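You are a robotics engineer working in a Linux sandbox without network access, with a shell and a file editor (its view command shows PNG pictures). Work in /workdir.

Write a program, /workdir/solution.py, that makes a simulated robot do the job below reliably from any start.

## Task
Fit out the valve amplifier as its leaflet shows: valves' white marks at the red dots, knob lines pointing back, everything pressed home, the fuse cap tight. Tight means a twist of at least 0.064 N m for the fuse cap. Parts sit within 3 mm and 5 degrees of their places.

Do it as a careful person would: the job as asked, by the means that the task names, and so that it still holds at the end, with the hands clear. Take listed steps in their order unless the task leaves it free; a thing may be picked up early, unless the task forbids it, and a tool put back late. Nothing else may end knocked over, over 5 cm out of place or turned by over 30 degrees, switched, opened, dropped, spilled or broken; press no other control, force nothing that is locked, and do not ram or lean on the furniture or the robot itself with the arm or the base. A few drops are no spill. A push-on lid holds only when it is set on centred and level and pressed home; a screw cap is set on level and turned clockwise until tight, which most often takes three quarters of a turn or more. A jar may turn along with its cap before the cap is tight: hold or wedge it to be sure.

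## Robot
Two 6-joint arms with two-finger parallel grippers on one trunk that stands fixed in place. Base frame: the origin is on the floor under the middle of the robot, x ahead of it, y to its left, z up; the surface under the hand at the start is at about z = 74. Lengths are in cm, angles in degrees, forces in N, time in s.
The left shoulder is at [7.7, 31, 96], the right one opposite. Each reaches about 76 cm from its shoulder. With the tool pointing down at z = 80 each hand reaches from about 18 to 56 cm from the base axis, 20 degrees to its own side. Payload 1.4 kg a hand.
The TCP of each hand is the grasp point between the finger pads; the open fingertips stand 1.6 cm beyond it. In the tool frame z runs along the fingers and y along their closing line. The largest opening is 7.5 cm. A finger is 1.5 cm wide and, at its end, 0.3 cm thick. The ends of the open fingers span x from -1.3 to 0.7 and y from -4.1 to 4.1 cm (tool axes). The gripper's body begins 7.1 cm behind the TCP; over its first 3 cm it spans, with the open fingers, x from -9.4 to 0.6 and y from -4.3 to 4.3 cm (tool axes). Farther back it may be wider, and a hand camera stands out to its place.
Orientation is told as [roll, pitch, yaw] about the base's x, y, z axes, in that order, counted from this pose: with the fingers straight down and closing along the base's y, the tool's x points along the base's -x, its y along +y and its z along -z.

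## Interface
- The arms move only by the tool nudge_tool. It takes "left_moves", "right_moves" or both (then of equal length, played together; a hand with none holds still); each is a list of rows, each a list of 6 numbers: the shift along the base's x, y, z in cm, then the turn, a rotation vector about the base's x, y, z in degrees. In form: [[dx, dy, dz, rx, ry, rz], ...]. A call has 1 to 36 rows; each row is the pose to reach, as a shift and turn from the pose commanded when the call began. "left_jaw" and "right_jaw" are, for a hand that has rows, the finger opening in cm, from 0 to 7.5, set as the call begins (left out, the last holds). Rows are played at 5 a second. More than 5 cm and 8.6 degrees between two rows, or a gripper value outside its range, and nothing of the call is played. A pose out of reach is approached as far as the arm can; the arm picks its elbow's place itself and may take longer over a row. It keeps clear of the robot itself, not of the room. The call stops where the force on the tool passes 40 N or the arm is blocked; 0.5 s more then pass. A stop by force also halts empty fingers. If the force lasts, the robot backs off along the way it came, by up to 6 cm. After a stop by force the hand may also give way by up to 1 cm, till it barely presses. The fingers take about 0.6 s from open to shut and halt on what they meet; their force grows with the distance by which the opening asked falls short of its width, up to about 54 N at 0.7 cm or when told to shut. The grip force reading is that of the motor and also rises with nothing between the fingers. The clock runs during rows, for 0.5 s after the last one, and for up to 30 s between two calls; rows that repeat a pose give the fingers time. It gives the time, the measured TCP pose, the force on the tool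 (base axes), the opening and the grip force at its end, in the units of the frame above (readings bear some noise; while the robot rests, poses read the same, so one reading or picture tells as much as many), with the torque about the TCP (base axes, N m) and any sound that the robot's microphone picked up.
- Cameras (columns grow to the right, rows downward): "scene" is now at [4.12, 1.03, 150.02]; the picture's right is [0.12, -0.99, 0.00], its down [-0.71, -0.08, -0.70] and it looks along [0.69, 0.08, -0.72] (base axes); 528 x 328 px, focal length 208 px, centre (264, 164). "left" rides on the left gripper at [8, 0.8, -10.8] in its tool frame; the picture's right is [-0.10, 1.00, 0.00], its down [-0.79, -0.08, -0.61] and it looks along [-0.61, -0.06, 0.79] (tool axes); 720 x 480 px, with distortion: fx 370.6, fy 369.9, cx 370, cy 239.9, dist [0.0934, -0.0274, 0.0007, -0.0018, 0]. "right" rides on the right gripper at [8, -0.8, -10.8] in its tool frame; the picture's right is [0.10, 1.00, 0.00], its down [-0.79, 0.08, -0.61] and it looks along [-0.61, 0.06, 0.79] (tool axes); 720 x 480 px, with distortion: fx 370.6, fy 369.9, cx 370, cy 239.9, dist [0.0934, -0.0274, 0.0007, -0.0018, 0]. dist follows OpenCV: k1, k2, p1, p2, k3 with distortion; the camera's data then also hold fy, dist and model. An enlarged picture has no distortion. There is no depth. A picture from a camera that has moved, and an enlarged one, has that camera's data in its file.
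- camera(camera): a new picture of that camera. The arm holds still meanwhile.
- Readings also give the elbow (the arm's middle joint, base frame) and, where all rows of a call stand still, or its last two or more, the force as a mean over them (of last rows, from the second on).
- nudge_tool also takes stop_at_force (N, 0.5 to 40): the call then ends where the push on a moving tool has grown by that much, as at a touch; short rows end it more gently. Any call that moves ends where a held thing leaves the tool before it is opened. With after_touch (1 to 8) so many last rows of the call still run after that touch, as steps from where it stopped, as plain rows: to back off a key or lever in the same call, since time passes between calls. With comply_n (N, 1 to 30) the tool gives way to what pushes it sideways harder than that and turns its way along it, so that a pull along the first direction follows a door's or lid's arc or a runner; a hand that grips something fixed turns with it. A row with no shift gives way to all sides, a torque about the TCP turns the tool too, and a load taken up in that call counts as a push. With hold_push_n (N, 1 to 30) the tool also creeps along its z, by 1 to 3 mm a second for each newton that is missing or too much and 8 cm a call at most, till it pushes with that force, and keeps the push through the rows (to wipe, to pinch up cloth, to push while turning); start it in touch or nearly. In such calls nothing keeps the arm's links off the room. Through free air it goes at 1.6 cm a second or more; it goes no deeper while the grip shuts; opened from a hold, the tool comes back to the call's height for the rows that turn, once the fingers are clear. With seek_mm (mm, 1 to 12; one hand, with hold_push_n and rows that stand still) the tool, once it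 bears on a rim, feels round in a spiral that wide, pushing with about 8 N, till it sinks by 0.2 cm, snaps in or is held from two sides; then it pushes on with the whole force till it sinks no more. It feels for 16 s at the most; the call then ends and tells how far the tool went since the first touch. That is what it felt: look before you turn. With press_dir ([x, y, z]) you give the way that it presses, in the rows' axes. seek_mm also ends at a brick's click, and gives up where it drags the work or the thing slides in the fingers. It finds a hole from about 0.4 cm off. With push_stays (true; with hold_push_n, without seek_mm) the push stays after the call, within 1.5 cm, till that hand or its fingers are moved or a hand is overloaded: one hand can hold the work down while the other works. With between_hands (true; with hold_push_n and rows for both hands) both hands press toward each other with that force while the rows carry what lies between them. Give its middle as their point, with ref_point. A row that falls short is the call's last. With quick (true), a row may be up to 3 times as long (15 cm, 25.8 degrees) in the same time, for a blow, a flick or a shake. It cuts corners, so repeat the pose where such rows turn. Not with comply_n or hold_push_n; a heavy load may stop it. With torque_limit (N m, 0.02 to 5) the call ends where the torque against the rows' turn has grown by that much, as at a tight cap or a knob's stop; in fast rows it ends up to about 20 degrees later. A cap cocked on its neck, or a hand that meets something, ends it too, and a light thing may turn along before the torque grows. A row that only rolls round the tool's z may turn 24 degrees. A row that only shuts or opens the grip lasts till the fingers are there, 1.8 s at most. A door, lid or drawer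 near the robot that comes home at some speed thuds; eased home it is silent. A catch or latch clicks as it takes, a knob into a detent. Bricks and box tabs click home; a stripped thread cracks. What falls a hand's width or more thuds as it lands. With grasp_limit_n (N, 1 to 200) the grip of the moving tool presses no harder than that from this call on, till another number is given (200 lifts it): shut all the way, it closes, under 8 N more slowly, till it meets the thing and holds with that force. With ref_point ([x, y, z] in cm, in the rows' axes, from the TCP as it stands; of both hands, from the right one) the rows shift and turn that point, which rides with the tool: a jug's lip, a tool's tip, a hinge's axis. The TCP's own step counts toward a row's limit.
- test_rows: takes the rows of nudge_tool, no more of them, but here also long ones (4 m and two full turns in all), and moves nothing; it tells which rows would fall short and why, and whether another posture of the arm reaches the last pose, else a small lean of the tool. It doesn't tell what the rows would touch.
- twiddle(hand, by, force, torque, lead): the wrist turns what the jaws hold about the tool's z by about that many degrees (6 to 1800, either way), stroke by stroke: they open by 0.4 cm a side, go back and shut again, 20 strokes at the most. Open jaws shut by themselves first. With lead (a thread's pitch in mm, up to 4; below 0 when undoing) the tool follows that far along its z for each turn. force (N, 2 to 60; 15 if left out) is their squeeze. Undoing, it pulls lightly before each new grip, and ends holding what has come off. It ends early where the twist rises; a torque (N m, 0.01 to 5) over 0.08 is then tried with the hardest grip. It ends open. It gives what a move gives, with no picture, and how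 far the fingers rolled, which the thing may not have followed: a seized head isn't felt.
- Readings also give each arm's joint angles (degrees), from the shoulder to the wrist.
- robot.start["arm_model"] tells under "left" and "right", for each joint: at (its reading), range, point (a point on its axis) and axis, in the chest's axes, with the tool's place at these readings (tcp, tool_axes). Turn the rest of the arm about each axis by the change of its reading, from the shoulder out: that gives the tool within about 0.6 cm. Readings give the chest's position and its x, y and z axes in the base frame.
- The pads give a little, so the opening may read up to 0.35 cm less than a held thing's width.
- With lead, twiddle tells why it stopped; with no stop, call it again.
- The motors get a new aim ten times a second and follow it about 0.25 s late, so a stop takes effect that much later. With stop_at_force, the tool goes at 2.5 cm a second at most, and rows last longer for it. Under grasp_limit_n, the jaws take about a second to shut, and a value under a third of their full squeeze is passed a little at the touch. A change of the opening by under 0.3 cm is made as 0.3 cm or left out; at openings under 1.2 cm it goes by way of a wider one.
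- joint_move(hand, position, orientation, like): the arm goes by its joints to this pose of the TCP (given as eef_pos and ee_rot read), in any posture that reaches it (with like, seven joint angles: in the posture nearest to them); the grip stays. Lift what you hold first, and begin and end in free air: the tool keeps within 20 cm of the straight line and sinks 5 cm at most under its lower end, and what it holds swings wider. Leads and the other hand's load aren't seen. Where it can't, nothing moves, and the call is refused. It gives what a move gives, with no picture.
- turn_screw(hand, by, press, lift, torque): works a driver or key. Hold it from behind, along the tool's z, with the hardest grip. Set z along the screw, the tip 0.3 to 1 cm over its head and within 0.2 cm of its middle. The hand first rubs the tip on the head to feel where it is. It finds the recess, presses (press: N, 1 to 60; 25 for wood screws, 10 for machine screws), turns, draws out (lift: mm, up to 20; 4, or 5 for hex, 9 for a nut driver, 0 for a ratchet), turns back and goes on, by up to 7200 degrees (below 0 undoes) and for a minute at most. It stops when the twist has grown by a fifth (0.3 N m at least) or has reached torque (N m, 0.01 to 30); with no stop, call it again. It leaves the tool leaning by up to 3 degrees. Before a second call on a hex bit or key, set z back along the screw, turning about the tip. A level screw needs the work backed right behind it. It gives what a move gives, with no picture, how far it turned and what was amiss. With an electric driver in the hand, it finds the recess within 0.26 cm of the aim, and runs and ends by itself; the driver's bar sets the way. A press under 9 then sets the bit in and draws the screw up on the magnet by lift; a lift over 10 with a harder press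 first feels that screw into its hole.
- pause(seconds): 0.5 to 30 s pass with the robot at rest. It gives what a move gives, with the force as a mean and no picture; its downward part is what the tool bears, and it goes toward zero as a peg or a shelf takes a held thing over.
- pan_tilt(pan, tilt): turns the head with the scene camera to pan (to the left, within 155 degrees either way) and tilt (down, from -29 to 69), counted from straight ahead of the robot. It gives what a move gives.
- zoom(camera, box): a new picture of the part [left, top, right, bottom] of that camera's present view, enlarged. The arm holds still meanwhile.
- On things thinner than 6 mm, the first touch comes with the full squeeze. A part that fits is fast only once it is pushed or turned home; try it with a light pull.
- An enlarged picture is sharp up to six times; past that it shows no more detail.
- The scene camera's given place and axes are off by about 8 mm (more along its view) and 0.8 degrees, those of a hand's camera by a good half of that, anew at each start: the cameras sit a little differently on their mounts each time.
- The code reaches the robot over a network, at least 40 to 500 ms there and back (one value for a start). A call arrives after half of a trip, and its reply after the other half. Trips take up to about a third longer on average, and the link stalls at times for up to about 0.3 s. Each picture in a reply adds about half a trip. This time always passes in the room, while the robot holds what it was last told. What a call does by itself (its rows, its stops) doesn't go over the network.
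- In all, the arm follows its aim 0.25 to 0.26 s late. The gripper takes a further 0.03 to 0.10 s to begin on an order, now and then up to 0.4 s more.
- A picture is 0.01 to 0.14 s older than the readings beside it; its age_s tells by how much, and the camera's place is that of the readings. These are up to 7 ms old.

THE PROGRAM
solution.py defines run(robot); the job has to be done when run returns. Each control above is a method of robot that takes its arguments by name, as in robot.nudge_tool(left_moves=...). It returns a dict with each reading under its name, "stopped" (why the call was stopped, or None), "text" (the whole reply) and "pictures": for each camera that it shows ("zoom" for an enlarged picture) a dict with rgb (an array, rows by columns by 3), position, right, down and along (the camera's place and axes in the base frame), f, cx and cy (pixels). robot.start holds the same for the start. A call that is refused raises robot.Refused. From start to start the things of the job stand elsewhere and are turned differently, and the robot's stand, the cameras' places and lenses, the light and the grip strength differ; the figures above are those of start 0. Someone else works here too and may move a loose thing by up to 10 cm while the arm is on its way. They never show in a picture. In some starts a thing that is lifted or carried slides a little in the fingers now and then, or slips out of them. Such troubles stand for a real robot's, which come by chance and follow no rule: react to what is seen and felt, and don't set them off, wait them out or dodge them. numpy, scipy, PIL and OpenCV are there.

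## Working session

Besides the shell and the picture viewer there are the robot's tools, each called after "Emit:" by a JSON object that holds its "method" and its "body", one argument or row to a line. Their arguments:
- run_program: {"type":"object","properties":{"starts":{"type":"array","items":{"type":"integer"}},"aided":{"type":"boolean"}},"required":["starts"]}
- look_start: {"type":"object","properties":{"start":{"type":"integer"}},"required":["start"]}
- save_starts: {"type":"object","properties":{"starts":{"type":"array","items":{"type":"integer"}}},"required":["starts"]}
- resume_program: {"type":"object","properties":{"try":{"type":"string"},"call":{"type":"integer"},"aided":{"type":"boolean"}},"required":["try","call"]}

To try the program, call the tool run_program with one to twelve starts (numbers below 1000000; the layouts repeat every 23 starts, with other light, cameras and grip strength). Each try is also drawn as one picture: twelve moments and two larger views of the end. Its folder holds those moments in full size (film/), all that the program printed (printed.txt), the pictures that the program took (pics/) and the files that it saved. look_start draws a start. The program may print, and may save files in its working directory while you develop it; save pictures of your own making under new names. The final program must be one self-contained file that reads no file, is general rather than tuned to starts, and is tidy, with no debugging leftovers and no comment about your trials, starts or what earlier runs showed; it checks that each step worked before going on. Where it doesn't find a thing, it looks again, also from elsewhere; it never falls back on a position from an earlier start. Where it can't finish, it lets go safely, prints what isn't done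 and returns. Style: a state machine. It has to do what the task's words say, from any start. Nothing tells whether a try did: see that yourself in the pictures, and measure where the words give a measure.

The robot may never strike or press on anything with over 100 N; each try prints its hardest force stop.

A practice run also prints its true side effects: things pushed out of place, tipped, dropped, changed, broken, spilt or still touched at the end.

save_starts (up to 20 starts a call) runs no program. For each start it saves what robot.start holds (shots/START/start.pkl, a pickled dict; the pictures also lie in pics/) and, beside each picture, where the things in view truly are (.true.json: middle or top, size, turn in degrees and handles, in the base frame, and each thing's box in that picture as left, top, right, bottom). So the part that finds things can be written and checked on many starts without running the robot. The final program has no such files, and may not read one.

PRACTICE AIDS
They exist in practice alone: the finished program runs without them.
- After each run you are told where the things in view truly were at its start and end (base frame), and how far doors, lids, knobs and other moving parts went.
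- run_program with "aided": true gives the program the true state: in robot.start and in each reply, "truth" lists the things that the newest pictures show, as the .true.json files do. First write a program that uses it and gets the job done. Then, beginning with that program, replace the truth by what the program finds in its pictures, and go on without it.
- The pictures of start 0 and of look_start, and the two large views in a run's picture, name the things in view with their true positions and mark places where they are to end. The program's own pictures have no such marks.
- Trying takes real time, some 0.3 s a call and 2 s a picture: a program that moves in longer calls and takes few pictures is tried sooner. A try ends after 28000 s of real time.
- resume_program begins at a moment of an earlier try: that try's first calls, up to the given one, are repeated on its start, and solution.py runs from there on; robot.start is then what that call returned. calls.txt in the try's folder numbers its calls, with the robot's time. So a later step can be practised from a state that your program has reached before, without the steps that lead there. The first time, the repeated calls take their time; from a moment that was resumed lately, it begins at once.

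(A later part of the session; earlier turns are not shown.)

```bash
cd /workdir && cat src/plan.py src/see.py src/find.py
```

```text
# ---------------------------------------------------------------- planning

SLACK = 1.4      # cm by which the jaws are opened wider than the part that they go for
SHALLOW = 0.6    # cm by which the fingers reach less far down a part that is only moved aside
APRON = Box((-30, -20, 0), (-13, 21, 0))    # where parts may be put aside, in front of the amplifier

# How a part is held and where it goes: onto its seat or, with a spot, to that pose on the table.
Plan = collections.namedtuple("Plan", "cost arm lean pick_heading seat_heading spot", defaults=[None])


class Room:
    """What stands on the table, as far as it has been found."""

    def __init__(self):
        self.amplifier, self.parts = Amplifier(), parts_in_order()
        self.blocks = [Block("valve block", 12.5, 12.5, 2.0, list(itertools.product((-3.6, 3.6), repeat=2))),
                       Block("fuse block", 3.6, 5.0, 1.6, [(0.0, 0.0)])]
        for part in self.parts:
            part.holder = {Valve: self.blocks[0], Fuse: self.blocks[1]}.get(type(part))

    def riders(self, thing):
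        """The parts that stand in a block, or that are fitted to the amplifier."""
        return [part for part in self.parts if part.holder is thing]

    def standing(self):
        """The things that stand on the table itself and matter to what is left to do."""
        return self.blocks + self.riders(None)

    def missing(self):
        return [thing for thing in self.standing() if thing.place is None]

    def forget(self, thing):
        """Have a thing looked for anew; for a part that stands in a block, that block."""
        thing = thing.holder or thing
        thing.likeness = 0.0
        thing.former = thing.former if thing.place is None else thing.place[:3, 3]
        for each in [thing] + self.riders(thing):
            each.place, each.turn_seen = None, False

    def furniture(self, without=None):
        """The amplifier's and the blocks' solids."""
        found = [(block.body, block.place) for block in self.blocks if block is not without and block.place is not None]
        if without is not self.amplifier and self.amplifier.place is not None:
            found += [(shape, self.amplifier.place @ at) for shape, at in FITTINGS + CHASSIS]
        return found

    def loose(self, without=None):
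        return [(part.body, part.place) for part in self.parts if part is not without and part.place is not None]

    def solids(self, without=None):
        return self.furniture(without) + self.loose(without)

    def screens(self, thing):
        """What may hide a thing, each with the margin by which it does."""
        return ([(*solid, -0.06) for solid in self.furniture(thing)] + [(*solid, 0.08) for solid in self.loose(thing)]
                + [(ROBOT_PLATE, np.eye(4), 0.3)])

    def seat(self, part):
        return self.amplifier.place @ part.seat


def own_clearance(arm, q, skin):
    """Gap between the hand and the robot's own body, by which the robot judges its commands."""
    points = apply(arm.kinematics.frames(q)[2], skin)
    return min(ROBOT_PLATE.distance(points).min(), SHOULDER.distance(points - arm.kinematics.foot).min()) - 0.2


def clearance(arm, q, skin, solids):
    """Least gap round the hand in a posture; the fingertips may come closer than the rest."""
    points = apply(arm.belief.tool(q), skin)
    allowance = np.interp(skin[:, 2], (0.0, 1.6), (0.0, 0.6))
    gap = min((points[:, 2] - TABLE + 1.5 * allowance).min(), own_clearance(arm, q, skin))
    for shape, place in solids:
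        local = apply(inverse(place), points)
        if (np.maximum(local.min(axis=0) - shape.high, shape.low - local.max(axis=0)) < gap).all():
            gap = min(gap, (shape.distance(local) + allowance).min())
    return gap


def strain(arm, q):
    """How awkward a posture is for the arm: 0 when easy, infinite when it cannot be taken."""
    if q is None:
        return math.inf
    limits = arm.kinematics.limits
    spare = min((q - limits[:, 0]).min(), (limits[:, 1] - q).min(), q[2] - arm.kinematics.crank - 22)
    return math.inf if spare < 4 else 12 / spare + (abs(q[4] - 90) / 50) ** 2


def awkwardness(arm, tool, skin, solids, close, clear):
    """Cost of working at a pose, which is left by the shifts close, past things, and clear, in the open."""
    cost, gap = 0.0, math.inf
    for k, shift in enumerate([0, *close, *clear]):
        q = arm.belief.joints_for(shifted(tool, shift))
        cost = max(cost, strain(arm, q))
        if cost < math.inf and k <= len(close):
            gap = min(gap, clearance(arm, q, skin, solids))
        if cost == math.inf or gap < 0.1:
            return math.inf
    return cost + 3 * max(0.0, 1.3 - gap) ** 2 / gap ** 0.5


def cheapest(plans):
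    return min((plan for plan in plans if plan is not None and plan.cost < math.inf), key=lambda plan: plan.cost, default=None)


class Planner:
    """Finds the arm and the hold that take a part from where it stands to its seat."""

    def __init__(self, room, arms, part):
        self.room, self.arms, self.part = room, arms, part
        self.solids, self.wide = room.solids(without=part), Gripper(part.width + SLACK).skin()
        self.snug = Gripper(part.width + 0.7).skin()
        self.seatings = sorted((Plan(self.seating(arm, lean, turn), arm, lean, turn, turn)
                                for arm in arms for lean in part.leans for turn in part.turns), key=lambda plan: plan.cost)

    def best(self):
        direct = self.direct()
        if self.part.holder is not None or direct is not None and direct.cost < 5:
            return direct
        return cheapest([direct, self.by_way_of_spot()])

    def seating(self, arm, lean, turn):
        """Cost of a hold at the seat. To press, the command has to lead far beyond where the hand stays."""
        part = self.part
        tool = self.room.seat(part) @ part.hold(turn, lean)
        cost = awkwardness(arm, tool, self.snug, self.solids, [2.5 * UP], [(part.gates[0] + 4) * UP])
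        if cost < math.inf and part.fastening == "press":
            q = arm.belief.joints_for(tool)
            for force in (15.0, 28.0):
                led = q + arm.wind_up(q, force, inverse(part.hold(turn, lean))[:3, 3])
                cost += 4 * max(0.0, 0.6 - own_clearance(arm, led, self.snug)) + 10 * (not arm.allows(led))
        return cost + (turn / 70) ** 2 + ((lean - 25) / 20) ** 2

    def picking(self, arm, tool):
        back = -tool[:3, 2]
        return awkwardness(arm, tool, self.wide, self.solids, (3 * UP, 3 * back, 7 * back), (8 * UP, 11 * back))

    def direct(self):
        """A round part may be taken from any side; one with a stripe only from the side that its seat asks for."""
        part, best, tried = self.part, None, set()
        for plan in self.seatings:
            if plan.cost >= (best.cost if best else math.inf):
                break
            if part.badge or (plan.arm, plan.lean) not in tried:
                tried.add((plan.arm, plan.lean))
                for heading in [plan.seat_heading] if part.badge else range(-180, 180, 15):
                    cost = plan.cost + self.picking(plan.arm, part.place @ part.hold(heading, plan.lean))
                    best = cheapest([best, plan._replace(cost=cost, pick_heading=heading)])
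        return best

    def by_way_of_spot(self):
        """Take the part by its top however that can be done, and stand it where it can be taken for its seat."""
        part, seating = self.part, cheapest(self.seatings)

        def by_top(arm, lean, heading, place):
            tool = place @ part.hold(heading, lean, SHALLOW)
            cost = awkwardness(arm, tool, self.wide, self.solids, [-k * tool[:3, 2] for k in (2, 4, 7)], ())
            return Plan(cost + (lean / 50) ** 2, arm, lean, heading, heading, place)

        first = cheapest(by_top(arm, lean, heading, part.place) for arm in self.arms
                         for lean in range(-40, 51, 5) for heading in range(-180, 180, 10))
        if first is None or seating is None:
            return None
        first = cheapest(by_top(first.arm, first.lean + lean, first.pick_heading + turn, part.place)
                         for lean in (-2.5, 0, 2.5) for turn in (-6, -3, 0, 3, 6))
        points = [point for point in apply(self.room.amplifier.place, APRON.grid(4.0, 0.0))
                  if all(shape.distance(apply(inverse(at), point + UP)) > 6 for shape, at in self.solids)]
        plans = []
        for point, yaw in itertools.product(points, range(0, 360, 20)):
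            plan = by_top(first.arm, first.lean, first.pick_heading, pose(point, rot_z(yaw)))
            if plan.cost < 3:
                again = self.picking(seating.arm, plan.spot @ part.hold(seating.seat_heading, seating.lean))
                plans.append(plan._replace(cost=first.cost + plan.cost + again + seating.cost))
        return cheapest(plans)


def plan_sweep(room, arm, part, plan):
    """The range of headings through which the hand can turn the part on its seat."""
    solids, skin = room.solids(without=part), Gripper(part.width + 1.0).skin()

    def limit(step):
        heading = plan.seat_heading
        while abs(heading - plan.seat_heading) < 60:
            q = arm.belief.joints_for(room.seat(part) @ part.hold(heading + step, plan.lean))
            if strain(arm, q) > 3 or clearance(arm, q, skin, solids) < 0.9:
                break
            heading += step
        return heading

    return limit(-5), limit(5)


def plan_view(room, arms, point, distance, turn, lean_wanted):
    """An arm and a pose from which its camera sees the point in the free half of its picture."""
    solids, skin, options = room.solids(), Gripper(7.5).skin(), []
    facing = bearing(room.amplifier.place[:3, 0]) + turn
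    for arm in arms:
        for heading in range(-180, 180, 15):
            for lean in range(lean_wanted - 40, lean_wanted + 31, 10):
                R = hand_rotation(facing + heading, lean)
                eye = point - distance * R @ arm.mount[:3, :3] @ unit(vec(0, -0.3, 1))
                tool = pose(eye - R @ arm.mount[:3, 3], R)
                q = arm.belief.joints_for(tool)
                cost = strain(arm, q) + (heading / 45) ** 2 + ((lean - lean_wanted) / 18) ** 2
                if cost < math.inf:
                    options.append((cost, len(options), arm, q, tool, eye))
    for _, _, arm, q, tool, eye in sorted(options):
        screened = hidden(point[None], eye, [(ROBOT_PLATE, np.eye(4), 1.0)])[0]
        if not screened and clearance(arm, q, skin, solids) > 2.5:
            return arm, tool
    return None, None


def plan_route(arm, goal, skin, solids):
    """Postures that lead the hand to the goal with room to spare: straight there, or up and over."""
    first, last = arm.joints, arm.belief.joints_for(goal)
    if last is None:
        return None
    ends = [(arm.belief.tool(q)[:3, 3], clearance(arm, q, skin, solids)) for q in (first, last)]
    least = min(0.3, ends[0][1] - 0.2, ends[1][1] - 0.2)

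    def shortfall(start, end):
        worst = 0.0
        for share in np.linspace(0, 1, 3 + int(np.abs(end - start).max() / 2.5))[1:]:
            q = start + share * (end - start)
            here, gap = arm.belief.tool(q)[:3, 3], clearance(arm, q, skin, solids)
            if gap < least:
                return math.inf
            worst = max(worst, min([3.0] + [min(room - 0.15, 1.0) + 0.15 * np.linalg.norm(here - at) for at, room in ends]) - gap)
        return worst

    def exits(q):
        """Ways from a posture up into the open, each with its length."""
        T, found = arm.belief.tool(q), [(0.0, [q])]
        inward = unit((arm.kinematics.foot - T[:3, 3]) * (1, 1, 0))
        for top, back in itertools.product((89, 95, 101, 107), (0, 6, 13, -7)):
            rise = top - T[2, 3]
            way = [arm.belief.joints_for(shifted(T, UP * rise * share + inward * back * share ** 2)) for share in (0.33, 0.67, 1.0)]
            if rise > 0 and all(step is not None and arm.allows(step) for step in way):
                found.append((rise + abs(back), [q] + way))
        return found

    known, best = {}, (math.inf, None)

    def leg(way):
        if id(way) not in known:
            known[id(way)] = max((shortfall(a, b) for a, b in zip(way, way[1:])), default=0.0)
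        return known[id(way)]

    options = [(a + b, out, back) for (a, out), (b, back) in itertools.product(exits(first), exits(last))]
    for _, out, back in sorted(options, key=lambda option: option[0]):
        worst = max(leg(out), leg(back))
        if worst < best[0]:
            worst = max(worst, shortfall(out[-1], back[-1]))
        if worst < best[0]:
            best = worst, out[1:] + back[::-1]
        if worst <= 0:
            break
    return best[1]
# ------------------------------------------------------ measuring from near by

GOOD = 0.5    # share of its marks that a model has to meet


def calibrate_mount(arm, view):
    """Find where the hand camera truly sits from the open fingers in its picture."""
    T, marks = inverse(arm.mount), finger_marks(arm.opening)
    depths = [shifted(T, (0, 0, d)) for d in np.arange(-1.6, 1.7, 0.2)]
    starts = search(view, marks, T, disc(1.6, 0.08, arm.mount[:3, 0], arm.mount[:3, 1]), depths, 0.08, 3)
    spread = variances(1, 1, 1, 0.4, 0.4, 0.4)
    best = max((refine(view, lambda _: marks, start, start, spread, (0.2, 0.12, 0.08, 0.05, 0.05)) for start in starts),
               key=lambda fit: fit.support)
    if best.support > 0.75:
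        arm.mount = inverse(best.T)
    return best.support > 0.75


def moved_screens(T, screens):
    return [(shape, T @ at, margin) for shape, at, margin in screens]


class Subject:
    """A thing in a camera's view, with all that may hide it. Its poses are given in the camera's frame.

    A round thing may prove to be turned about its axis; that spin is kept apart from the fitted pose."""

    def __init__(self, thing, expected, viewer, room):
        self.thing, self.expected, self.spin, self.turn_seen = thing, expected, np.eye(4), False
        self.fixed = moved_screens(inverse(viewer.camera @ expected), room.screens(thing))
        self.hand = viewer.hand(0.07 if thing in room.parts else 0.15)

    def screens(self, T):
        return moved_screens(inverse(self.spin), self.fixed + moved_screens(inverse(T), self.hand))

    def marks(self, T):
        return self.thing.marks(inverse(T @ self.spin)[:3, 3], self.screens(T)).moved(self.spin)

    def fit(self, view, spread):
        """Fit from the expected pose; where that is poor, search as far round it as it is in doubt."""
        expected, doubt = self.expected, math.sqrt(np.linalg.eigvalsh(spread[:3, :3])[-1])
        fits = [refine(view, self.marks, expected, expected, spread, (0.3, 0.2, 0.12, 0.07, 0.05))]
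        if fits[0].support < 0.75:
            grain = float(np.clip(doubt / 3, 0.06, 0.2))
            heights = math.sqrt(spread[2, 2]) * (np.linspace(-1.5, 1.5, 5) if doubt > 0.4 else vec(-1.5, 0, 1.5))
            turns = math.sqrt(spread[5, 5]) * np.linspace(-2, 2, 7) if self.thing.angular else (0,)
            variants = [expected @ pose((0, 0, z), rot_z(turn)) for turn in turns for z in heights]
            reaches = [reach for reach in (0.5, 0.4, 0.3, 0.2, 0.12, 0.07, 0.05) if reach <= 2.5 * grain + 0.06]
            for start in search(view, self.marks(expected), expected, disc(min(3 * doubt + 0.4, 4.5), grain), variants, grain, 3):
                fits.append(refine(view, self.marks, start, expected, spread, reaches))
        return self.spun(view, max(fits, key=lambda fit: fit.merit), spread)

    def spun(self, view, fit, spread):
        """The fit once more, if the thing's stripe lies elsewhere than the fit has it."""
        if self.thing.badge is None or fit.support < GOOD:
            return fit
        turn = self.thing.badge.turn(view, fit.T, [(self.thing.opaque, np.eye(4), -0.04)] + self.screens(fit.T))
        self.turn_seen = turn is not None
        if turn is None or abs(turn) < 3:
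            return fit
        drift = own_step(fit.T, self.expected)[5]
        self.spin = pose(rotation=rot_z(turn + drift))
        return refine(view, self.marks, fit.T @ pose(rotation=rot_z(-drift)), self.expected, spread, (0.07, 0.05))


def in_sight(viewer, thing, room):
    """The share of a standing thing's marks that the camera should see from where it is."""
    T = inverse(viewer.camera) @ thing.place
    marks = visible_marks(viewer.lens, T, Subject(thing, T, viewer, room).marks(T))
    return len(marks) / len(thing.marks(inverse(T)[:3, 3], []))


def sight(arm, view, thing, room):
    """Find a standing thing in the hand camera's picture; correct the belief about hand and thing by it."""
    expected, slopes = arm.belief.expect(arm.joints, arm.mount, thing)
    spread = slopes @ arm.belief.covariance @ slopes.T
    if thing is room.amplifier:
        spread += variances(0.02, 0.02, 0.02, 0.05, 0.05, 0.05)
    else:
        ray = np.r_[0.008 * inverse(expected)[:3, 3], 0, 0, 0]
        spread += variances(0.03, 0.03, 0.03, 1.5, 1.5, 1.0) + np.outer(ray, ray)
    subject = Subject(thing, expected, arm, room)
    fit = subject.fit(view, spread)
    if fit.support > GOOD:
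        arm.belief.learn(slopes, spread, own_step(fit.T, expected), fit.covariance)
        thing.place, thing.turn_seen = thing.place @ subject.spin, thing.turn_seen or subject.turn_seen
    return fit


def sight_seated(arm, view, part, room):
    """Find a part on its seat: the fit, and its shift and turn from there."""
    expected = inverse(arm.camera) @ room.seat(part)
    subject = Subject(part, expected, arm, room)
    fit = subject.fit(view, variances(0.05, 0.05, 0.3, 0.5, 0.5, 4.0))
    return fit, own_step(fit.T @ subject.spin, expected)


def spread_in_hand(held, pivot, sigmas):
    """Covariance, in a held part's axes, of shifts and of turns about a pivot given in the tool's axes."""
    R, slopes = held[:3, :3], np.eye(6)
    slopes[:3, 3:] = np.radians(np.cross(np.eye(3), held[:3, 3] - pivot)).T
    slopes = np.vstack([R.T @ slopes[:3], R.T @ slopes[3:]]) * sigmas
    return slopes @ slopes.T


def sight_bent(arm, view, room, force):
    """Find the amplifier while a push bends the arm, which teaches nothing about the arm at rest."""
    expected = inverse(arm.camera) @ room.amplifier.place
    spread = spread_in_hand(arm.mount @ expected, np.zeros(3), (1 + force / 5) * vec(0.12, 0.12, 0.12, 0.4, 0.4, 0.4))
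    return Subject(room.amplifier, expected, arm, room).fit(view, spread)


def sight_held(arm, view, part, room):
    """Find how the part sits between the fingers."""
    expected = inverse(arm.mount) @ arm.held
    spread = spread_in_hand(arm.held, vec(*part.pad), vec(0.25, 0.08, 0.25, 1.5, 2.5, 1.5))
    subject = Subject(part, expected, arm, room)
    fit = subject.fit(view, spread)
    if fit.support > GOOD:
        arm.held = arm.mount @ refine(view, subject.marks, fit.T, expected, spread, (0.04, 0.025, 0.025)).T @ subject.spin
    return fit
# ------------------------------------------------------ finding things from afar

ZONE = Box((-32, -50, 0), (20, 40, 0))    # where things are looked for, round the amplifier


def ramp(values, low, high):
    return np.clip((values - low) / (high - low), 0, 1)


class Finding:
    """Where a fit puts a thing that stands upright at a known height, and how sure that is."""

    def __init__(self, subject, fit, camera, height):
        found, eye = camera @ fit.T @ subject.spin, camera[:3, 3]
        ray = found[:3, 3] - eye
        self.place = pose(eye + ray * (height - eye[2]) / ray[2], rot_z(bearing(found[:3, 0])))
        self.fit, self.turn_seen, self.likeness = fit, subject.turn_seen, 0.0


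class Outlook:
    """A camera's present view, in which things are looked for by their colours and then, enlarged, by their edges."""

    def __init__(self, viewer, view, room):
        self.viewer, self.view, self.room, self.camera = viewer, view, room, viewer.camera
        self.eye, self.back = self.camera[:3, 3], inverse(self.camera)
        table = self.eye * (1, 1, 0) + UP * TABLE + disc(100, 2.0)
        table = table[self.sees(table) & (table[:, 0] > 0)]
        grey = np.median(view.sample(self.pixels(table)) if len(table) > 20 else view.rgb.reshape(-1, 3), axis=0)
        shade = np.log((cv2.GaussianBlur(view.rgb, (0, 0), 0.8) + 6) / (grey + 6))
        red, blue, light = shade[..., 0] - shade[..., 1], shade[..., 2] - shade[..., 1], shade.max(axis=2)
        warm = ramp(red - blue, 0.25, 0.45) * ramp(-blue - 0.3 * red, -0.05, 0.1)
        yellow = ramp(-blue - 1.5 * red, 0.0, 0.15)
        self.colours = [ramp(red + 0.8 * blue, 0.25, 0.5) * ramp(red, 0.3, 0.5), warm * yellow, warm * (1 - yellow),
                        ramp(blue - red, 0.25, 0.5), ramp(-light, 0.35, 0.65), ramp(light, 0.15, 0.35)]

    def pixels(self, points):
        return self.view.project(apply(self.back, points))

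    def shows(self, points):
        return self.view.contains(self.pixels(points)) & (apply(self.back, points)[..., 2] > 5)

    def sees(self, points, without=None):
        """Which points are in the picture with nothing known in front of them."""
        seen = self.shows(points)
        screens = self.room.screens(without) + moved_screens(self.camera, self.viewer.hand(0.15))
        seen[seen] = ~hidden(points[seen], self.eye, screens)
        return seen

    def likeness(self, thing, points, yaw=0.0):
        """How well the picture has the thing's colours if it stands at each of the points."""
        return np.mean([self.view.sample(self.pixels(points[:, None] + swatch.points @ rot_z(yaw).T),
                                         self.colours[swatch.colour]) @ swatch.weights for swatch in thing.swatches], axis=0)

    def likeness_in_place(self, thing):
        return self.likeness(thing, thing.place[None, :3, 3], bearing(thing.place[:3, 0]))[0]

    def guesses(self, thing, around, zone):
        """The best few poses in a zone round a pose at which the picture has the thing's colours."""
        points = apply(around, zone.grid(thing.grain, 0.0))
        tell = thing.swatches[0].points[0, 2] * UP
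        points, options = points[self.shows(points + tell)], []
        for yaw in bearing(around[:3, 0]) + np.array(thing.yaws if len(points) else []):
            score = self.likeness(thing, points, yaw)
            options.append(np.c_[points, np.full(len(points), yaw), score][score > 0.3])
        options, found = np.concatenate(options or [np.zeros((0, 5))]), []
        options = options[self.sees(options[:, :3] + tell, without=thing)]
        while len(options) and len(found) < 5:
            best = options[options[:, 4].argmax()]
            found.append(pose(best[:3], rot_z(best[3])))
            options = options[(np.linalg.norm(options[:, :3] - best[:3], axis=1) > 6 * thing.grain)
                              | (np.abs(wrap(2 * (options[:, 3] - best[3]))) > 50)]
        return found

    def close_up(self, thing, places):
        return self.viewer.close_up(np.concatenate([apply(place, thing.body.corners()) for place in places]), 3.0)

    def measure(self, thing, guess, view, doubt):
        subject = Subject(thing, self.back @ guess, self.viewer, self.room)
        fit = subject.fit(view, variances(doubt, doubt, max(0.3 * doubt, self.viewer.doubt), 0.7, 0.7, 6.0))
        finding = Finding(subject, fit, self.camera, guess[2, 3])
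        if thing.swatches:
            finding.likeness = self.likeness(thing, finding.place[None, :3, 3], bearing(finding.place[:3, 0]))[0]
        return finding

    def find(self, thing, around, zone):
        """The best finding of a thing that stands on the table, or None."""
        findings = []
        for guess in self.guesses(thing, around, zone):
            finding = self.measure(thing, guess, self.close_up(thing, [guess]), 1.3 * thing.grain)
            if finding.fit.support > 0.6 and finding.likeness > 0.4:
                findings.append(finding)
                if finding.fit.support > 0.75:
                    break
        return max(findings, key=lambda finding: finding.fit.support + finding.likeness, default=None)

    def fill(self, block, parts):
        """Tell which of the parts stands in which hole of the block, and how it is turned."""
        holes = [block.place @ pose((x, y, parts[0].stands)) for x, y in block.holes]
        view = self.close_up(parts[0], holes)
        findings = [[self.measure(part, hole, view, 0.12) for hole in holes] for part in parts]
        order = max(itertools.permutations(range(len(holes)), len(parts)),
                    key=lambda order: math.fsum(row[k].fit.support + row[k].likeness for row, k in zip(findings, order)))
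        for part, k in zip(parts, order):
            part.place = holes[k]
        for part in parts:
            finding = self.measure(part, part.place, view, 0.12)
            part.place[:3, :3], part.turn_seen = finding.place[:3, :3], finding.turn_seen

    def look_for(self, things):
        """Note the places of those things that are in view, and of the parts that stand in them."""
        for thing in things:
            finding = self.find(thing, self.room.amplifier.place, ZONE)
            if finding is not None:
                thing.place, thing.turn_seen = finding.place, finding.turn_seen
                if self.room.riders(thing):
                    self.fill(thing, self.room.riders(thing))


class Coverage:
    """How likely each spot of the table is to hold a missing thing."""

    def __init__(self, room):
        cells = ZONE.grid(4.0, 1.0)
        cells = cells[room.amplifier.body.distance(cells) > 1]
        self.cells, self.looks = apply(room.amplifier.place, cells), 0
        self.odds = np.exp(-(np.linalg.norm(cells, axis=1) / 35) ** 2)
        for thing in room.missing():
            if thing.former is not None:
                self.odds *= 1 + 9 * (np.linalg.norm((self.cells - thing.former)[:, :2], axis=1) < 12)

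    def note(self, outlook):
        self.odds[outlook.sees(self.cells)] *= 0.2

    def next_spot(self):
        nearness = np.exp(-np.square(self.cells[:, None] - self.cells).sum(axis=2) / 10.0 ** 2)
        best = int((nearness @ self.odds).argmax())
        self.odds *= 1 - 0.5 * nearness[best]
        self.looks += 1
        return self.cells[best]
```

```bash
cd /workdir && cat src/parts.py src/model.py src/kin.py
```

```text
RED, GOLD, WOOD, BLUE, DARK, BRIGHT = range(6)


class Badge:
    """A white stripe that shows how a round thing is turned: (x, z) points along it, and half its angle."""

    def __init__(self, points, half):
        self.points, self.half = np.insert(np.array(points, float), 1, 0.0, axis=1), int(half)

    def turn(self, view, T, solids):
        """By how many degrees the thing at T has to be turned for its stripe to match the picture, or None."""
        points = np.array([self.points @ rot_z(angle).T for angle in range(360)])
        pixels = view.project(apply(T, points))
        seen = ~hidden(points.reshape(-1, 3), inverse(T)[:3, 3], solids).reshape(360, -1) & view.contains(pixels)
        colours = np.log(view.sample(pixels) + 8)
        shade = seen * (2 * colours.min(axis=-1) - colours.max(axis=-1))

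        def mean(offset, reach):
            total, count = (np.roll(ndimage.uniform_filter1d(a.sum(axis=1, dtype=float), 2 * reach + 1, mode="wrap"), -offset)
                            for a in (shade, seen))
            return np.where(count > 0.3 * len(self.points), total / np.maximum(count, 0.01), np.nan)

        contrast = np.nan_to_num(mean(0, self.half - 1) - np.maximum(mean(self.half + 5, 3), mean(-self.half - 5, 3)))
        across, along = np.gradient(pixels.mean(axis=1), axis=0), pixels[:, -1] - pixels[:, 0]
        area = np.abs(across[:, 0] * along[:, 1] - across[:, 1] * along[:, 0])
        contrast[area < 0.28 * area.max()] = 0.0
        best = int(contrast.argmax())
        rival = contrast[np.abs(wrap(np.arange(360) - best)) > 2 * self.half].max()
        return float(wrap(best)) if contrast[best] > max(0.35, 1.5 * rival) else None


class Swatch:
    """Points of a thing that have one colour, and points round them that have not."""

    def __init__(self, colour, inside, outside):
        self.colour, self.points = colour, np.r_[inside, outside]
        self.weights = np.r_[np.full(len(inside), 1 / len(inside)), np.full(len(outside), -1 / len(outside))]


def circle(radius, height, count=12):
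    angle = np.linspace(0, 2 * np.pi, count, endpoint=False)
    return np.c_[radius * np.cos(angle), radius * np.sin(angle), np.full(count, height)]


def lattice(xs, ys, height):
    return np.array([(x, y, height) for x in xs for y in ys], float)


class Thing:
    """Something that can be fitted to a picture, by the circles and outlines of its round body."""
    angular = False      # whether its outline changes as it turns
    badge = None         # the stripe that shows the turn of a round thing, where that matters
    turn_seen = False    # whether this stripe has been seen
    rings = ()           # sharp circular edges, as (radius, height)
    flanks = ()          # sharp outlines, as pairs of (radius, height)
    spacing = 0.12       # distance between marks along an edge
    swatches = ()        # its colours, by which it is told from afar
    grain = 0.3          # step of a search for these colours
    yaws = (0,)          # turns that this search tries
    stands = 0.0         # height of its frame over the table where it is laid out
    holder = None        # the block in which it stands, or the amplifier once it is fitted
    place = None         # its pose in the base frame, once it is found
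    former = None        # the point at which it stood before it went missing
    likeness = 0.0       # how well the head last saw its colours at its place

    def details(self, eye):
        return Marks()

    def marks(self, eye, screens):
        """The marks that can be seen from the eye (own frame) past the screens."""
        marks = self.details(eye)
        for ring in self.rings:
            marks += ring_marks(*ring, self.spacing)
        for flank in self.flanks:
            marks += flank_marks(*flank, eye, self.spacing)
        return marks[~hidden(marks.points, eye, [(self.opaque, np.eye(4), -0.04)] + screens)]


class Amplifier(Thing):
    name, angular, grain, yaws = "amplifier", True, 1.2, range(-90, 91, 10)
    body = Box((-8.7, -13.2, 0), (8.7, 13.2, PLATE))
    swatches = (Swatch(BRIGHT, lattice((-7, -4, -1, 2), range(-10, 11, 4), PLATE),
                       np.r_[lattice((-10.5, 6.5), range(-10, 11, 4), PLATE), lattice((-6, -2, 2), (-14, 14), PLATE)]),
                Swatch(DARK, lattice((-8.5,), range(-10, 11, 2), PLATE / 2), lattice((-6.5, -11.5), range(-10, 11, 4), 2.5)))

    def marks(self, eye, screens):
        return amplifier_marks(eye, screens)


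class Block(Thing):
    """A wooden block in which parts stand."""
    angular = True

    def __init__(self, name, depth, width, height, holes):
        self.name, self.holes = name, holes
        self.body = self.opaque = Box((-depth / 2, -width / 2, 0), (depth / 2, width / 2, height))
        self.grain, self.yaws = depth / 16 + 0.1, range(-45, 45, 10) if depth == width else range(-90, 90, 15)
        shares = np.linspace(-0.5, 0.5, 5)
        rim = np.r_[lattice(shares, (-0.5, 0.5), 0), lattice((-0.5, 0.5), shares[1:-1], 0)]
        self.swatches = (Swatch(WOOD, rim * (depth - 1.4, width - 1.4, 0) + UP * height,
                                rim * (depth + 3, width + 3, 0) + UP * height / 2),)

    def details(self, eye):
        (x, y, z), marks = self.body.high, Marks()
        corners = [(x, y), (-x, y), (-x, -y), (x, -y)]
        for first, second in zip(corners, corners[1:] + corners[:1]):
            for start, end in (((*first, 0), (*second, 0)), ((*first, z), (*second, z)), ((*first, 0), (*first, z))):
                marks += line_marks(start, end, x / 10)
        return marks


class Part(Thing):
    """A loose part. Its frame lies in the middle of its underside, x toward the amplifier's back when fitted."""
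    hangs = 0.0          # how far it reaches below its frame
    draw = 0.0           # how far it sticks in the block that holds it
    pad = (-0.3, 0.0, 0.8)
    squeeze = 40.0
    leeway = 0.08        # how far off it may be aimed at its opening
    probes = (0.5, 1.2)  # how far beyond that opening the hand is sent to try it
    fastening = "press"  # the state that makes it fast
    faint = False        # whether it is better found by its block than by itself
    leans = range(10, 56, 5)
    turns = range(-90, 91, 10)

    def __init__(self, name, profile, seat, gates, grip_height):
        self.name, self.seat = name, pose(seat)
        self.body = self.opaque = Lathe(profile)
        self.gates, self.grip_height = gates, grip_height
        self.width = 2 * float(self.body.radius_at(grip_height))
        self.standoff = self.body.top - grip_height + 3.5

    @property
    def guide(self):
        """The thing that the hand steers by on its way to the part."""
        return self.holder if self.faint and self.holder is not None else self

    def hold(self, heading, lean, back=0.0):
        """The tool's pose in the part's frame, drawn back along the fingers by so much."""
        R = hand_rotation(heading, lean)
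        return pose(vec(0, 0, self.grip_height) - R @ (self.pad + back * UP), R)

    def skin(self):
        r = self.body.radius
        return np.array([(r * math.cos(a), r * math.sin(a), z) for a in np.arange(0, 6.28, 0.785)
                         for z in np.linspace(-self.hangs, self.body.top, 4)])


class Valve(Part):
    stands, hangs, draw, pad = 2.0, 1.4, 1.4, (0.0, 0.0, 0.0)
    turns, probes = range(-50, 51, 10), (0.5, 1.2, 2.0)
    badge = Badge([(-1.48, z) for z in np.linspace(0.4, 1.7, 6)], 8.2)

    def __init__(self, name, colour, height, collar, disc, bulbous):
        self.glass, self.collar = [(1.4, 2.3), (1.4, height - 1.35)], collar
        self.swatches = (Swatch(colour, circle(1.0, 1.1, 8), circle(3.0, 1.1)),)
        if bulbous:
            self.glass = [(1.35, 2.3), (1.74, 0.425 * height), (1.9, 0.617 * height), (1.36, 0.797 * height),
                          (1.36, height - 1.22)]
        profile = [(1.46, 0), (1.46, collar), *self.glass, (1.1, height - 0.45), (0.5, height)]
        super().__init__(name, profile, (0, SOCKET_Y[name], SOCKET_TOP), (1.45,), 0.59 * height if bulbous else 5.0)
        self.opaque = Lathe([(1.46, 0), (1.46, collar), (0.5, collar), (0.5, 3.0), (0.85, 3.0), (0.85, disc),
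                             (1.15, disc), (1.15, height - 0.75), (0.5, height - 0.15)])
        self.rings = ((1.46, 0.0), (1.46, collar), (1.362, collar), (1.16, disc))
        self.flanks = (((1.46, 0.05), (1.46, 2.05)), *zip(self.glass, self.glass[1:]))

    def details(self, eye):
        marks = dome_marks(*self.glass[-1], self.body.top, eye)
        for side in (-1, 1):
            marks += line_marks((-1.474, side * 0.21, 0.25), (-1.474, side * 0.21, 1.85), 0.08)
            pin = vec(-0.6, side * 0.595, 0)
            marks += flank_marks((0.184, -1.27), (0.184, 0), eye - pin, 0.1).moved(pose(pin))
        for z in (0.18, self.collar - 0.18):
            marks += line_marks((-1.474, -0.15, z), (-1.474, 0.15, z), 0.08)
        return marks


class Shield(Part):
    pad, spacing = (0.0, 0.0, 0.0), 0.2
    rings = ((2.05, 0.0), (2.0, 9.6), (0.78, 9.6))
    flanks = (((2.05, 0.1), (2.05, 9.4)),)
    swatches = (Swatch(DARK, circle(0.3, 9.6, 4), circle(1.4, 9.6)),)

    def __init__(self):
        super().__init__("shield", [(2.05, 0), (2.05, 9.6)], (0, SOCKET_Y["driver"], PLATE), (9.1, 1.7), 7.6)


class Fuse(Part):
    stands, draw, squeeze, spacing, fastening, faint = 0.4, 1.2, 25.0, 0.05, "lower", True
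    rings = ((0.3175, 0.055), (0.263, 0.61), (0.3175, 2.645), (0.263, 3.2))
    flanks = (((0.3175, 0.08), (0.3175, 0.52)), ((0.292, 0.7), (0.292, 2.5)), ((0.3175, 2.68), (0.3175, 3.12)))

    def __init__(self):
        super().__init__("fuse", [(0.3175, 0), (0.3175, 3.2)], (FRONT_ROW, HOLDER_Y, PLATE), (2.13,), 2.75)
        self.opaque = Lathe([(0.26, 0), (0.3175, 0.055), (0.3175, 0.55), (0.26, 0.61), (0, 0.61), (0, 2.59), (0.26, 2.59),
                             (0.3175, 2.645), (0.3175, 3.145), (0.26, 3.2)])


class Cap(Part):
    fastening, leans = "set_on", (35, 40)
    rings = ((0.98, 0.0), (0.91, 2.2))
    flanks = (((0.99, 0.05), (0.99, 2.05)),)
    swatches = (Swatch(DARK, circle(0.65, 1.1, 8), circle(2.4, 1.1)),)

    def __init__(self):
        super().__init__("fuse cap", [(1.0, 0), (1.0, 2.2)], (FRONT_ROW, HOLDER_Y, PLATE + 1.3), (0.83,), 1.55)


class Knob(Part):
    spacing, squeeze = 0.07, 50.0

    def __init__(self, name, radius, colour):
        skirt, self.face = 1.1 * radius, 0.9 * radius
        profile = [(skirt, 0), (skirt, 0.2), (radius, 0.35), (radius, 1.76), (self.face, 1.9)]
        super().__init__(name, profile, (FRONT_ROW, DIALS[name][0], PLATE + 0.3), (1.3,), 1.3)
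        self.swatches = (Swatch(colour, circle(0.65 * radius, 1.0, 8), circle(radius + 1.4, 1.0)),)
        self.badge = Badge([(x * self.face, 1.92) for x in np.linspace(0.45, 0.9, 6)], 7.0 / self.face)
        self.rings, self.flanks = ((skirt, 0.0), (self.face, 1.9)), (((radius - 0.02, 0.5), (radius - 0.02, 1.7)),)

    def details(self, eye):
        sides = (line_marks((0.2, y, 1.926), (self.face - 0.05, y, 1.926), 0.05) for y in (-0.085, 0.085))
        return sum(sides, Marks())


def parts_in_order():
    return [Valve("rectifier", RED, 8.7, 2.087, 7.15, True), Valve("output R", DARK, 9.3, 2.11, 7.5, True),
            Valve("output L", DARK, 9.3, 2.11, 7.5, True), Valve("driver", BLUE, 7.4, 2.16, 6.61, False),
            Shield(), Fuse(), Cap(), Knob("small knob", 1.05, RED), Knob("large knob", 1.45, GOLD)]


ROBOT_PLATE = Box((-8.2, -43.2, 79.8), (16.2, 43.2, 86.2))    # the robot's own base, on which the arms stand
SHOULDER = Lathe([(4.3, -10.0), (4.3, -5.0), (6.2, -3.0), (6.2, 7.0)])    # an arm's first two joints, round its foot
# ------------------------------------------------- the amplifier and its parts
# The amplifier's frame lies on the table under its middle, x toward its back.

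TABLE = 74.0
SOCKET_TOP = 6.9
PLATE = SOCKET_TOP - 1.7
SOCKET_Y = {"driver": 8.8, "output L": 2.7, "output R": -3.1, "rectifier": -8.9}
HOLES = np.array([(-0.6, 0.595), (-0.6, -0.595), (0.55, 0.555), (0.55, -0.555), (-1.39, 0.0)])
FRONT_ROW = -5.84
DIALS = {"small knob": (6.2, 1.448), "large knob": (0.0, 1.9)}
HOLDER_Y = -8.5
SOCKET = Lathe([(1.8, PLATE), (1.8, SOCKET_TOP)])
SHAFT = Lathe([(0.62, PLATE), (0.62, PLATE + 0.25), (0.3, PLATE + 0.25), (0.3, PLATE + 1.49)])
HOLDER = Lathe([(0.937, PLATE), (0.937, PLATE + 1.3), (0.625, PLATE + 1.3), (0.625, PLATE + 2.13)])
TRANSFORMERS = [Box((4.0, 5.5, PLATE), (8.4, 10.9, 10.2)), Box((4.0, -1.1, PLATE), (8.4, 4.3, 10.2)),
                Box((4.0, -11.1, PLATE), (8.4, -3.4, 11.4))]
CHASSIS = [(box, np.eye(4)) for box in (Box((-8.5, -12, 0), (8.5, 12, PLATE)), Box((-8.7, 12, 0), (8.7, 13.2, PLATE + 0.2)),
                                        Box((-8.7, -13.2, 0), (8.7, -12, PLATE + 0.2)))]
FITTINGS = ([(SOCKET, pose((0, y, 0))) for y in SOCKET_Y.values()]
            + [(SHAFT, pose((FRONT_ROW, y, 0))) for y, _ in DIALS.values()]
            + [(HOLDER, pose((FRONT_ROW, HOLDER_Y, 0)))] + [(box, np.eye(4)) for box in TRANSFORMERS])


def amplifier_marks(eye, screens=()):
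    """Holes, dots, dial ticks and edges of the amplifier that can be seen from the eye."""
    marks = Marks([(x, y + dy, SOCKET_TOP) for y in SOCKET_Y.values() for x, dy in HOLES], (1, 0, 0), 0.21)
    for y, radius in DIALS.values():
        angles = np.radians(27.0 * np.arange(-5, 6))
        marks += Marks([(FRONT_ROW + radius * math.cos(a), y + radius * math.sin(a), PLATE) for a in angles],
                       (1, 0, 0), 0.1)
    marks += line_marks((-8.31, -11.5, PLATE - 0.13), (-8.31, 11.5, PLATE - 0.13), 0.7)
    for y in (-11.9, 11.92):
        marks += line_marks((-8, y, PLATE - 0.04), (3.5, y, PLATE - 0.04), 0.7)
    for box in TRANSFORMERS:
        low, high = box.middle[1] - box.half[1] + 0.5, box.middle[1] + box.half[1] - 0.5
        marks += line_marks((4.03, low, PLATE), (4.03, high, PLATE), 0.9)
    for y in SOCKET_Y.values():
        marks += ring_marks(1.77, SOCKET_TOP - 0.03, 0.8).moved(pose((0, y, 0)))
    at = vec(FRONT_ROW, HOLDER_Y, 0)
    corners = list(zip(HOLDER.r, HOLDER.z))
    holder = flank_marks(*corners[:2], eye - at, 0.2) + flank_marks(*corners[2:], eye - at, 0.2)
    for corner in (corners[0], corners[1], corners[3], (0.34, HOLDER.top - 0.02)):
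        holder += ring_marks(*corner, 0.25)
    marks += holder.moved(pose(at))
    solids = [(shape, place, -0.06) for shape, place in FITTINGS] + list(screens)
    return marks[~hidden(marks.points, eye, solids)]


def finger_marks(opening):
    """The outline of the two fingers as their own camera sees it, in the tool frame."""
    outer = [(0.45, 0.27, 1.55), (0.45, 0.74, -1.08), (0.5, 1.24, -2.4), (0.55, 1.77, -3.8)]
    inner = [(0.35, 0.0, 1.6), (-0.75, 0.0, 1.6), (-2.6, 0.06, -0.4), (-4.08, 0.12, -2.4)]
    marks = Marks()
    for side in (-1, 1):
        for corners in (outer, inner):
            corners = [(x, side * (opening / 2 + y), z) for x, y, z in corners]
            for start, end in zip(corners, corners[1:]):
                marks += line_marks(start, end, 0.2)
        marks += Marks([(0.42, side * (opening / 2 + y), 1.6) for y in (0.1, 0.135, 0.17)], (0, 1, 0))
    return marks
import collections
import itertools
import math

import cv2
import numpy as np
from scipy import ndimage
from scipy.spatial.transform import Rotation

# ---------------------------------------------------------------- geometry

UP = np.array([0.0, 0.0, 1.0])
TOOL_DOWN = np.diag([-1.0, 1.0, -1.0])


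def vec(*values):
    return np.array(values, float)


def unit(v):
    return v / np.linalg.norm(v, axis=-1, keepdims=True)


def wrap(degrees):
    return (degrees + 180.0) % 360.0 - 180.0


def rot(rotvec):
    """Rotation matrix of a rotation vector in degrees."""
    return cv2.Rodrigues(np.radians(np.asarray(rotvec, float)))[0]


def rotvec(matrix):
    return Rotation.from_matrix(matrix).as_rotvec(degrees=True)


def rot_z(degrees):
    c, s = math.cos(math.radians(degrees)), math.sin(math.radians(degrees))
    return np.array([[c, -s, 0], [s, c, 0], [0, 0, 1.0]])


def rot_y(degrees):
    c, s = math.cos(math.radians(degrees)), math.sin(math.radians(degrees))
    return np.array([[c, 0, s], [0, 1.0, 0], [-s, 0, c]])


def rot_x(degrees):
    c, s = math.cos(math.radians(degrees)), math.sin(math.radians(degrees))
    return np.array([[1.0, 0, 0], [0, c, -s], [0, s, c]])


def pose(position=(0, 0, 0), rotation=None):
    T = np.eye(4)
    T[:3, 3] = position
    if rotation is not None:
        T[:3, :3] = rotation
    return T


def inverse(T):
    return pose(-T[:3, :3].T @ T[:3, 3], T[:3, :3].T)


def apply(T, points):
    return np.asarray(points, float) @ T[:3, :3].T + T[:3, 3]


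def shifted(T, shift):
    return pose(T[:3, 3] + shift, T[:3, :3])


def difference(goal, start):
    """Shift and turn (base axes) that lead from one pose to another."""
    return np.r_[goal[:3, 3] - start[:3, 3], rotvec(goal[:3, :3] @ start[:3, :3].T)]


def stepped(T, step):
    return pose(T[:3, 3] + step[:3], rot(step[3:]) @ T[:3, :3])


def bearing(direction):
    return math.degrees(math.atan2(direction[1], direction[0]))


def hand_rotation(heading, lean):
    """Jaws level, the camera behind the fingers looking toward heading, fingers leaning that way."""
    return rot_z(heading) @ rot_y(-lean) @ TOOL_DOWN


# -------------------------------------------------------------- kinematics

class Kinematics:
    """Closed-form model of one arm, with its lengths taken from the robot's arm model."""

    def __init__(self, model, chest):
        keep = [0, 1, 3, 4, 5, 6]
        point = np.array(model["point"], float)[keep] + chest
        axis = np.array(model["axis"], float)[keep]
        at = np.array(model["at"], float)[keep]
        self.limits = np.array(model["range"], float)[keep]
        self.foot = vec(point[0, 0], point[0, 1], point[1, 2])
        self.side = float(np.sign(axis[0, 2]))
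        self.offset = np.linalg.norm(point[1, :2] - point[0, :2])
        self.upper = np.linalg.norm(point[2] - point[1])
        fore = point[3] - point[2]
        self.fore = np.linalg.norm(fore)
        self.crank = at[1] + at[2] - math.degrees(math.atan2(np.hypot(*fore[:2]), fore[2]))
        self.wrist = np.linalg.norm(np.cross(point[4] - point[3], axis[4]))
        centre = point[4] - axis[4] * np.dot(point[4] - point[3], axis[4])
        self.reach = np.array(model["tool_axes"], float) @ (np.array(model["tcp"]) + chest - centre)
        self.reach[1] = 0.0

    def frames(self, q):
        """Points and axes of the six joints, and the tool's pose."""
        plane = rot_z(self.side * q[0])
        across, up = plane[:, 1], UP
        shoulder = self.foot + self.offset * plane[:, 0]
        elbow = shoulder + self.upper * (plane @ rot_y(q[1]))[:, 2]
        wrist = elbow + self.fore * (plane @ rot_y(q[1] + q[2] - self.crank))[:, 2]
        link = plane @ rot_y(q[1] + q[2] + q[3])
        centre = wrist + self.wrist * link[:, 2]
        R = link @ rot_x(self.side * (q[4] - 90.0)) @ rot_z(q[5] * self.side)
        points = np.array([self.foot, shoulder, elbow, wrist, centre, centre])
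        axes = np.array([self.side * up, across, across, across, self.side * link[:, 0], self.side * R[:, 2]])
        return points, axes, pose(centre + R @ self.reach, R)

    def solve(self, T):
        """Joint angles (elbow up) for a tool pose, or None where it is out of reach."""
        R = T[:3, :3]
        centre = T[:3, 3] - R @ self.reach - self.foot
        heading = bearing(centre)
        local = rot_z(-heading) @ R
        swing = -math.degrees(math.asin(np.clip(local[1, 2], -1, 1)))
        pitch = math.degrees(math.atan2(local[0, 2], local[2, 2])) % 360.0
        last = (rot_y(pitch) @ rot_x(swing)).T @ local
        roll = math.degrees(math.atan2(last[1, 0], last[0, 0]))
        out = math.hypot(centre[0], centre[1]) - self.offset - self.wrist * math.sin(math.radians(pitch))
        high = centre[2] - self.wrist * math.cos(math.radians(pitch))
        span = math.hypot(out, high)
        cosine = (span ** 2 - self.upper ** 2 - self.fore ** 2) / (2 * self.upper * self.fore)
        if abs(cosine) > 1:
            return None
        bend = math.acos(cosine)
        lift = math.degrees(math.atan2(out, high) - math.atan2(self.fore * math.sin(bend),
                                                               self.upper + self.fore * cosine))
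        elbow = math.degrees(bend) + self.crank
        return vec(self.side * heading, lift, elbow, pitch - lift - elbow, 90 + self.side * swing,
                   self.side * roll)

    def jacobian(self, q):
        """Shift (cm) and turn (degrees) of the tool for a degree at each joint."""
        points, axes, T = self.frames(q)
        return np.vstack([np.radians(np.cross(axes, T[:3, 3] - points)).T, axes.T])
```

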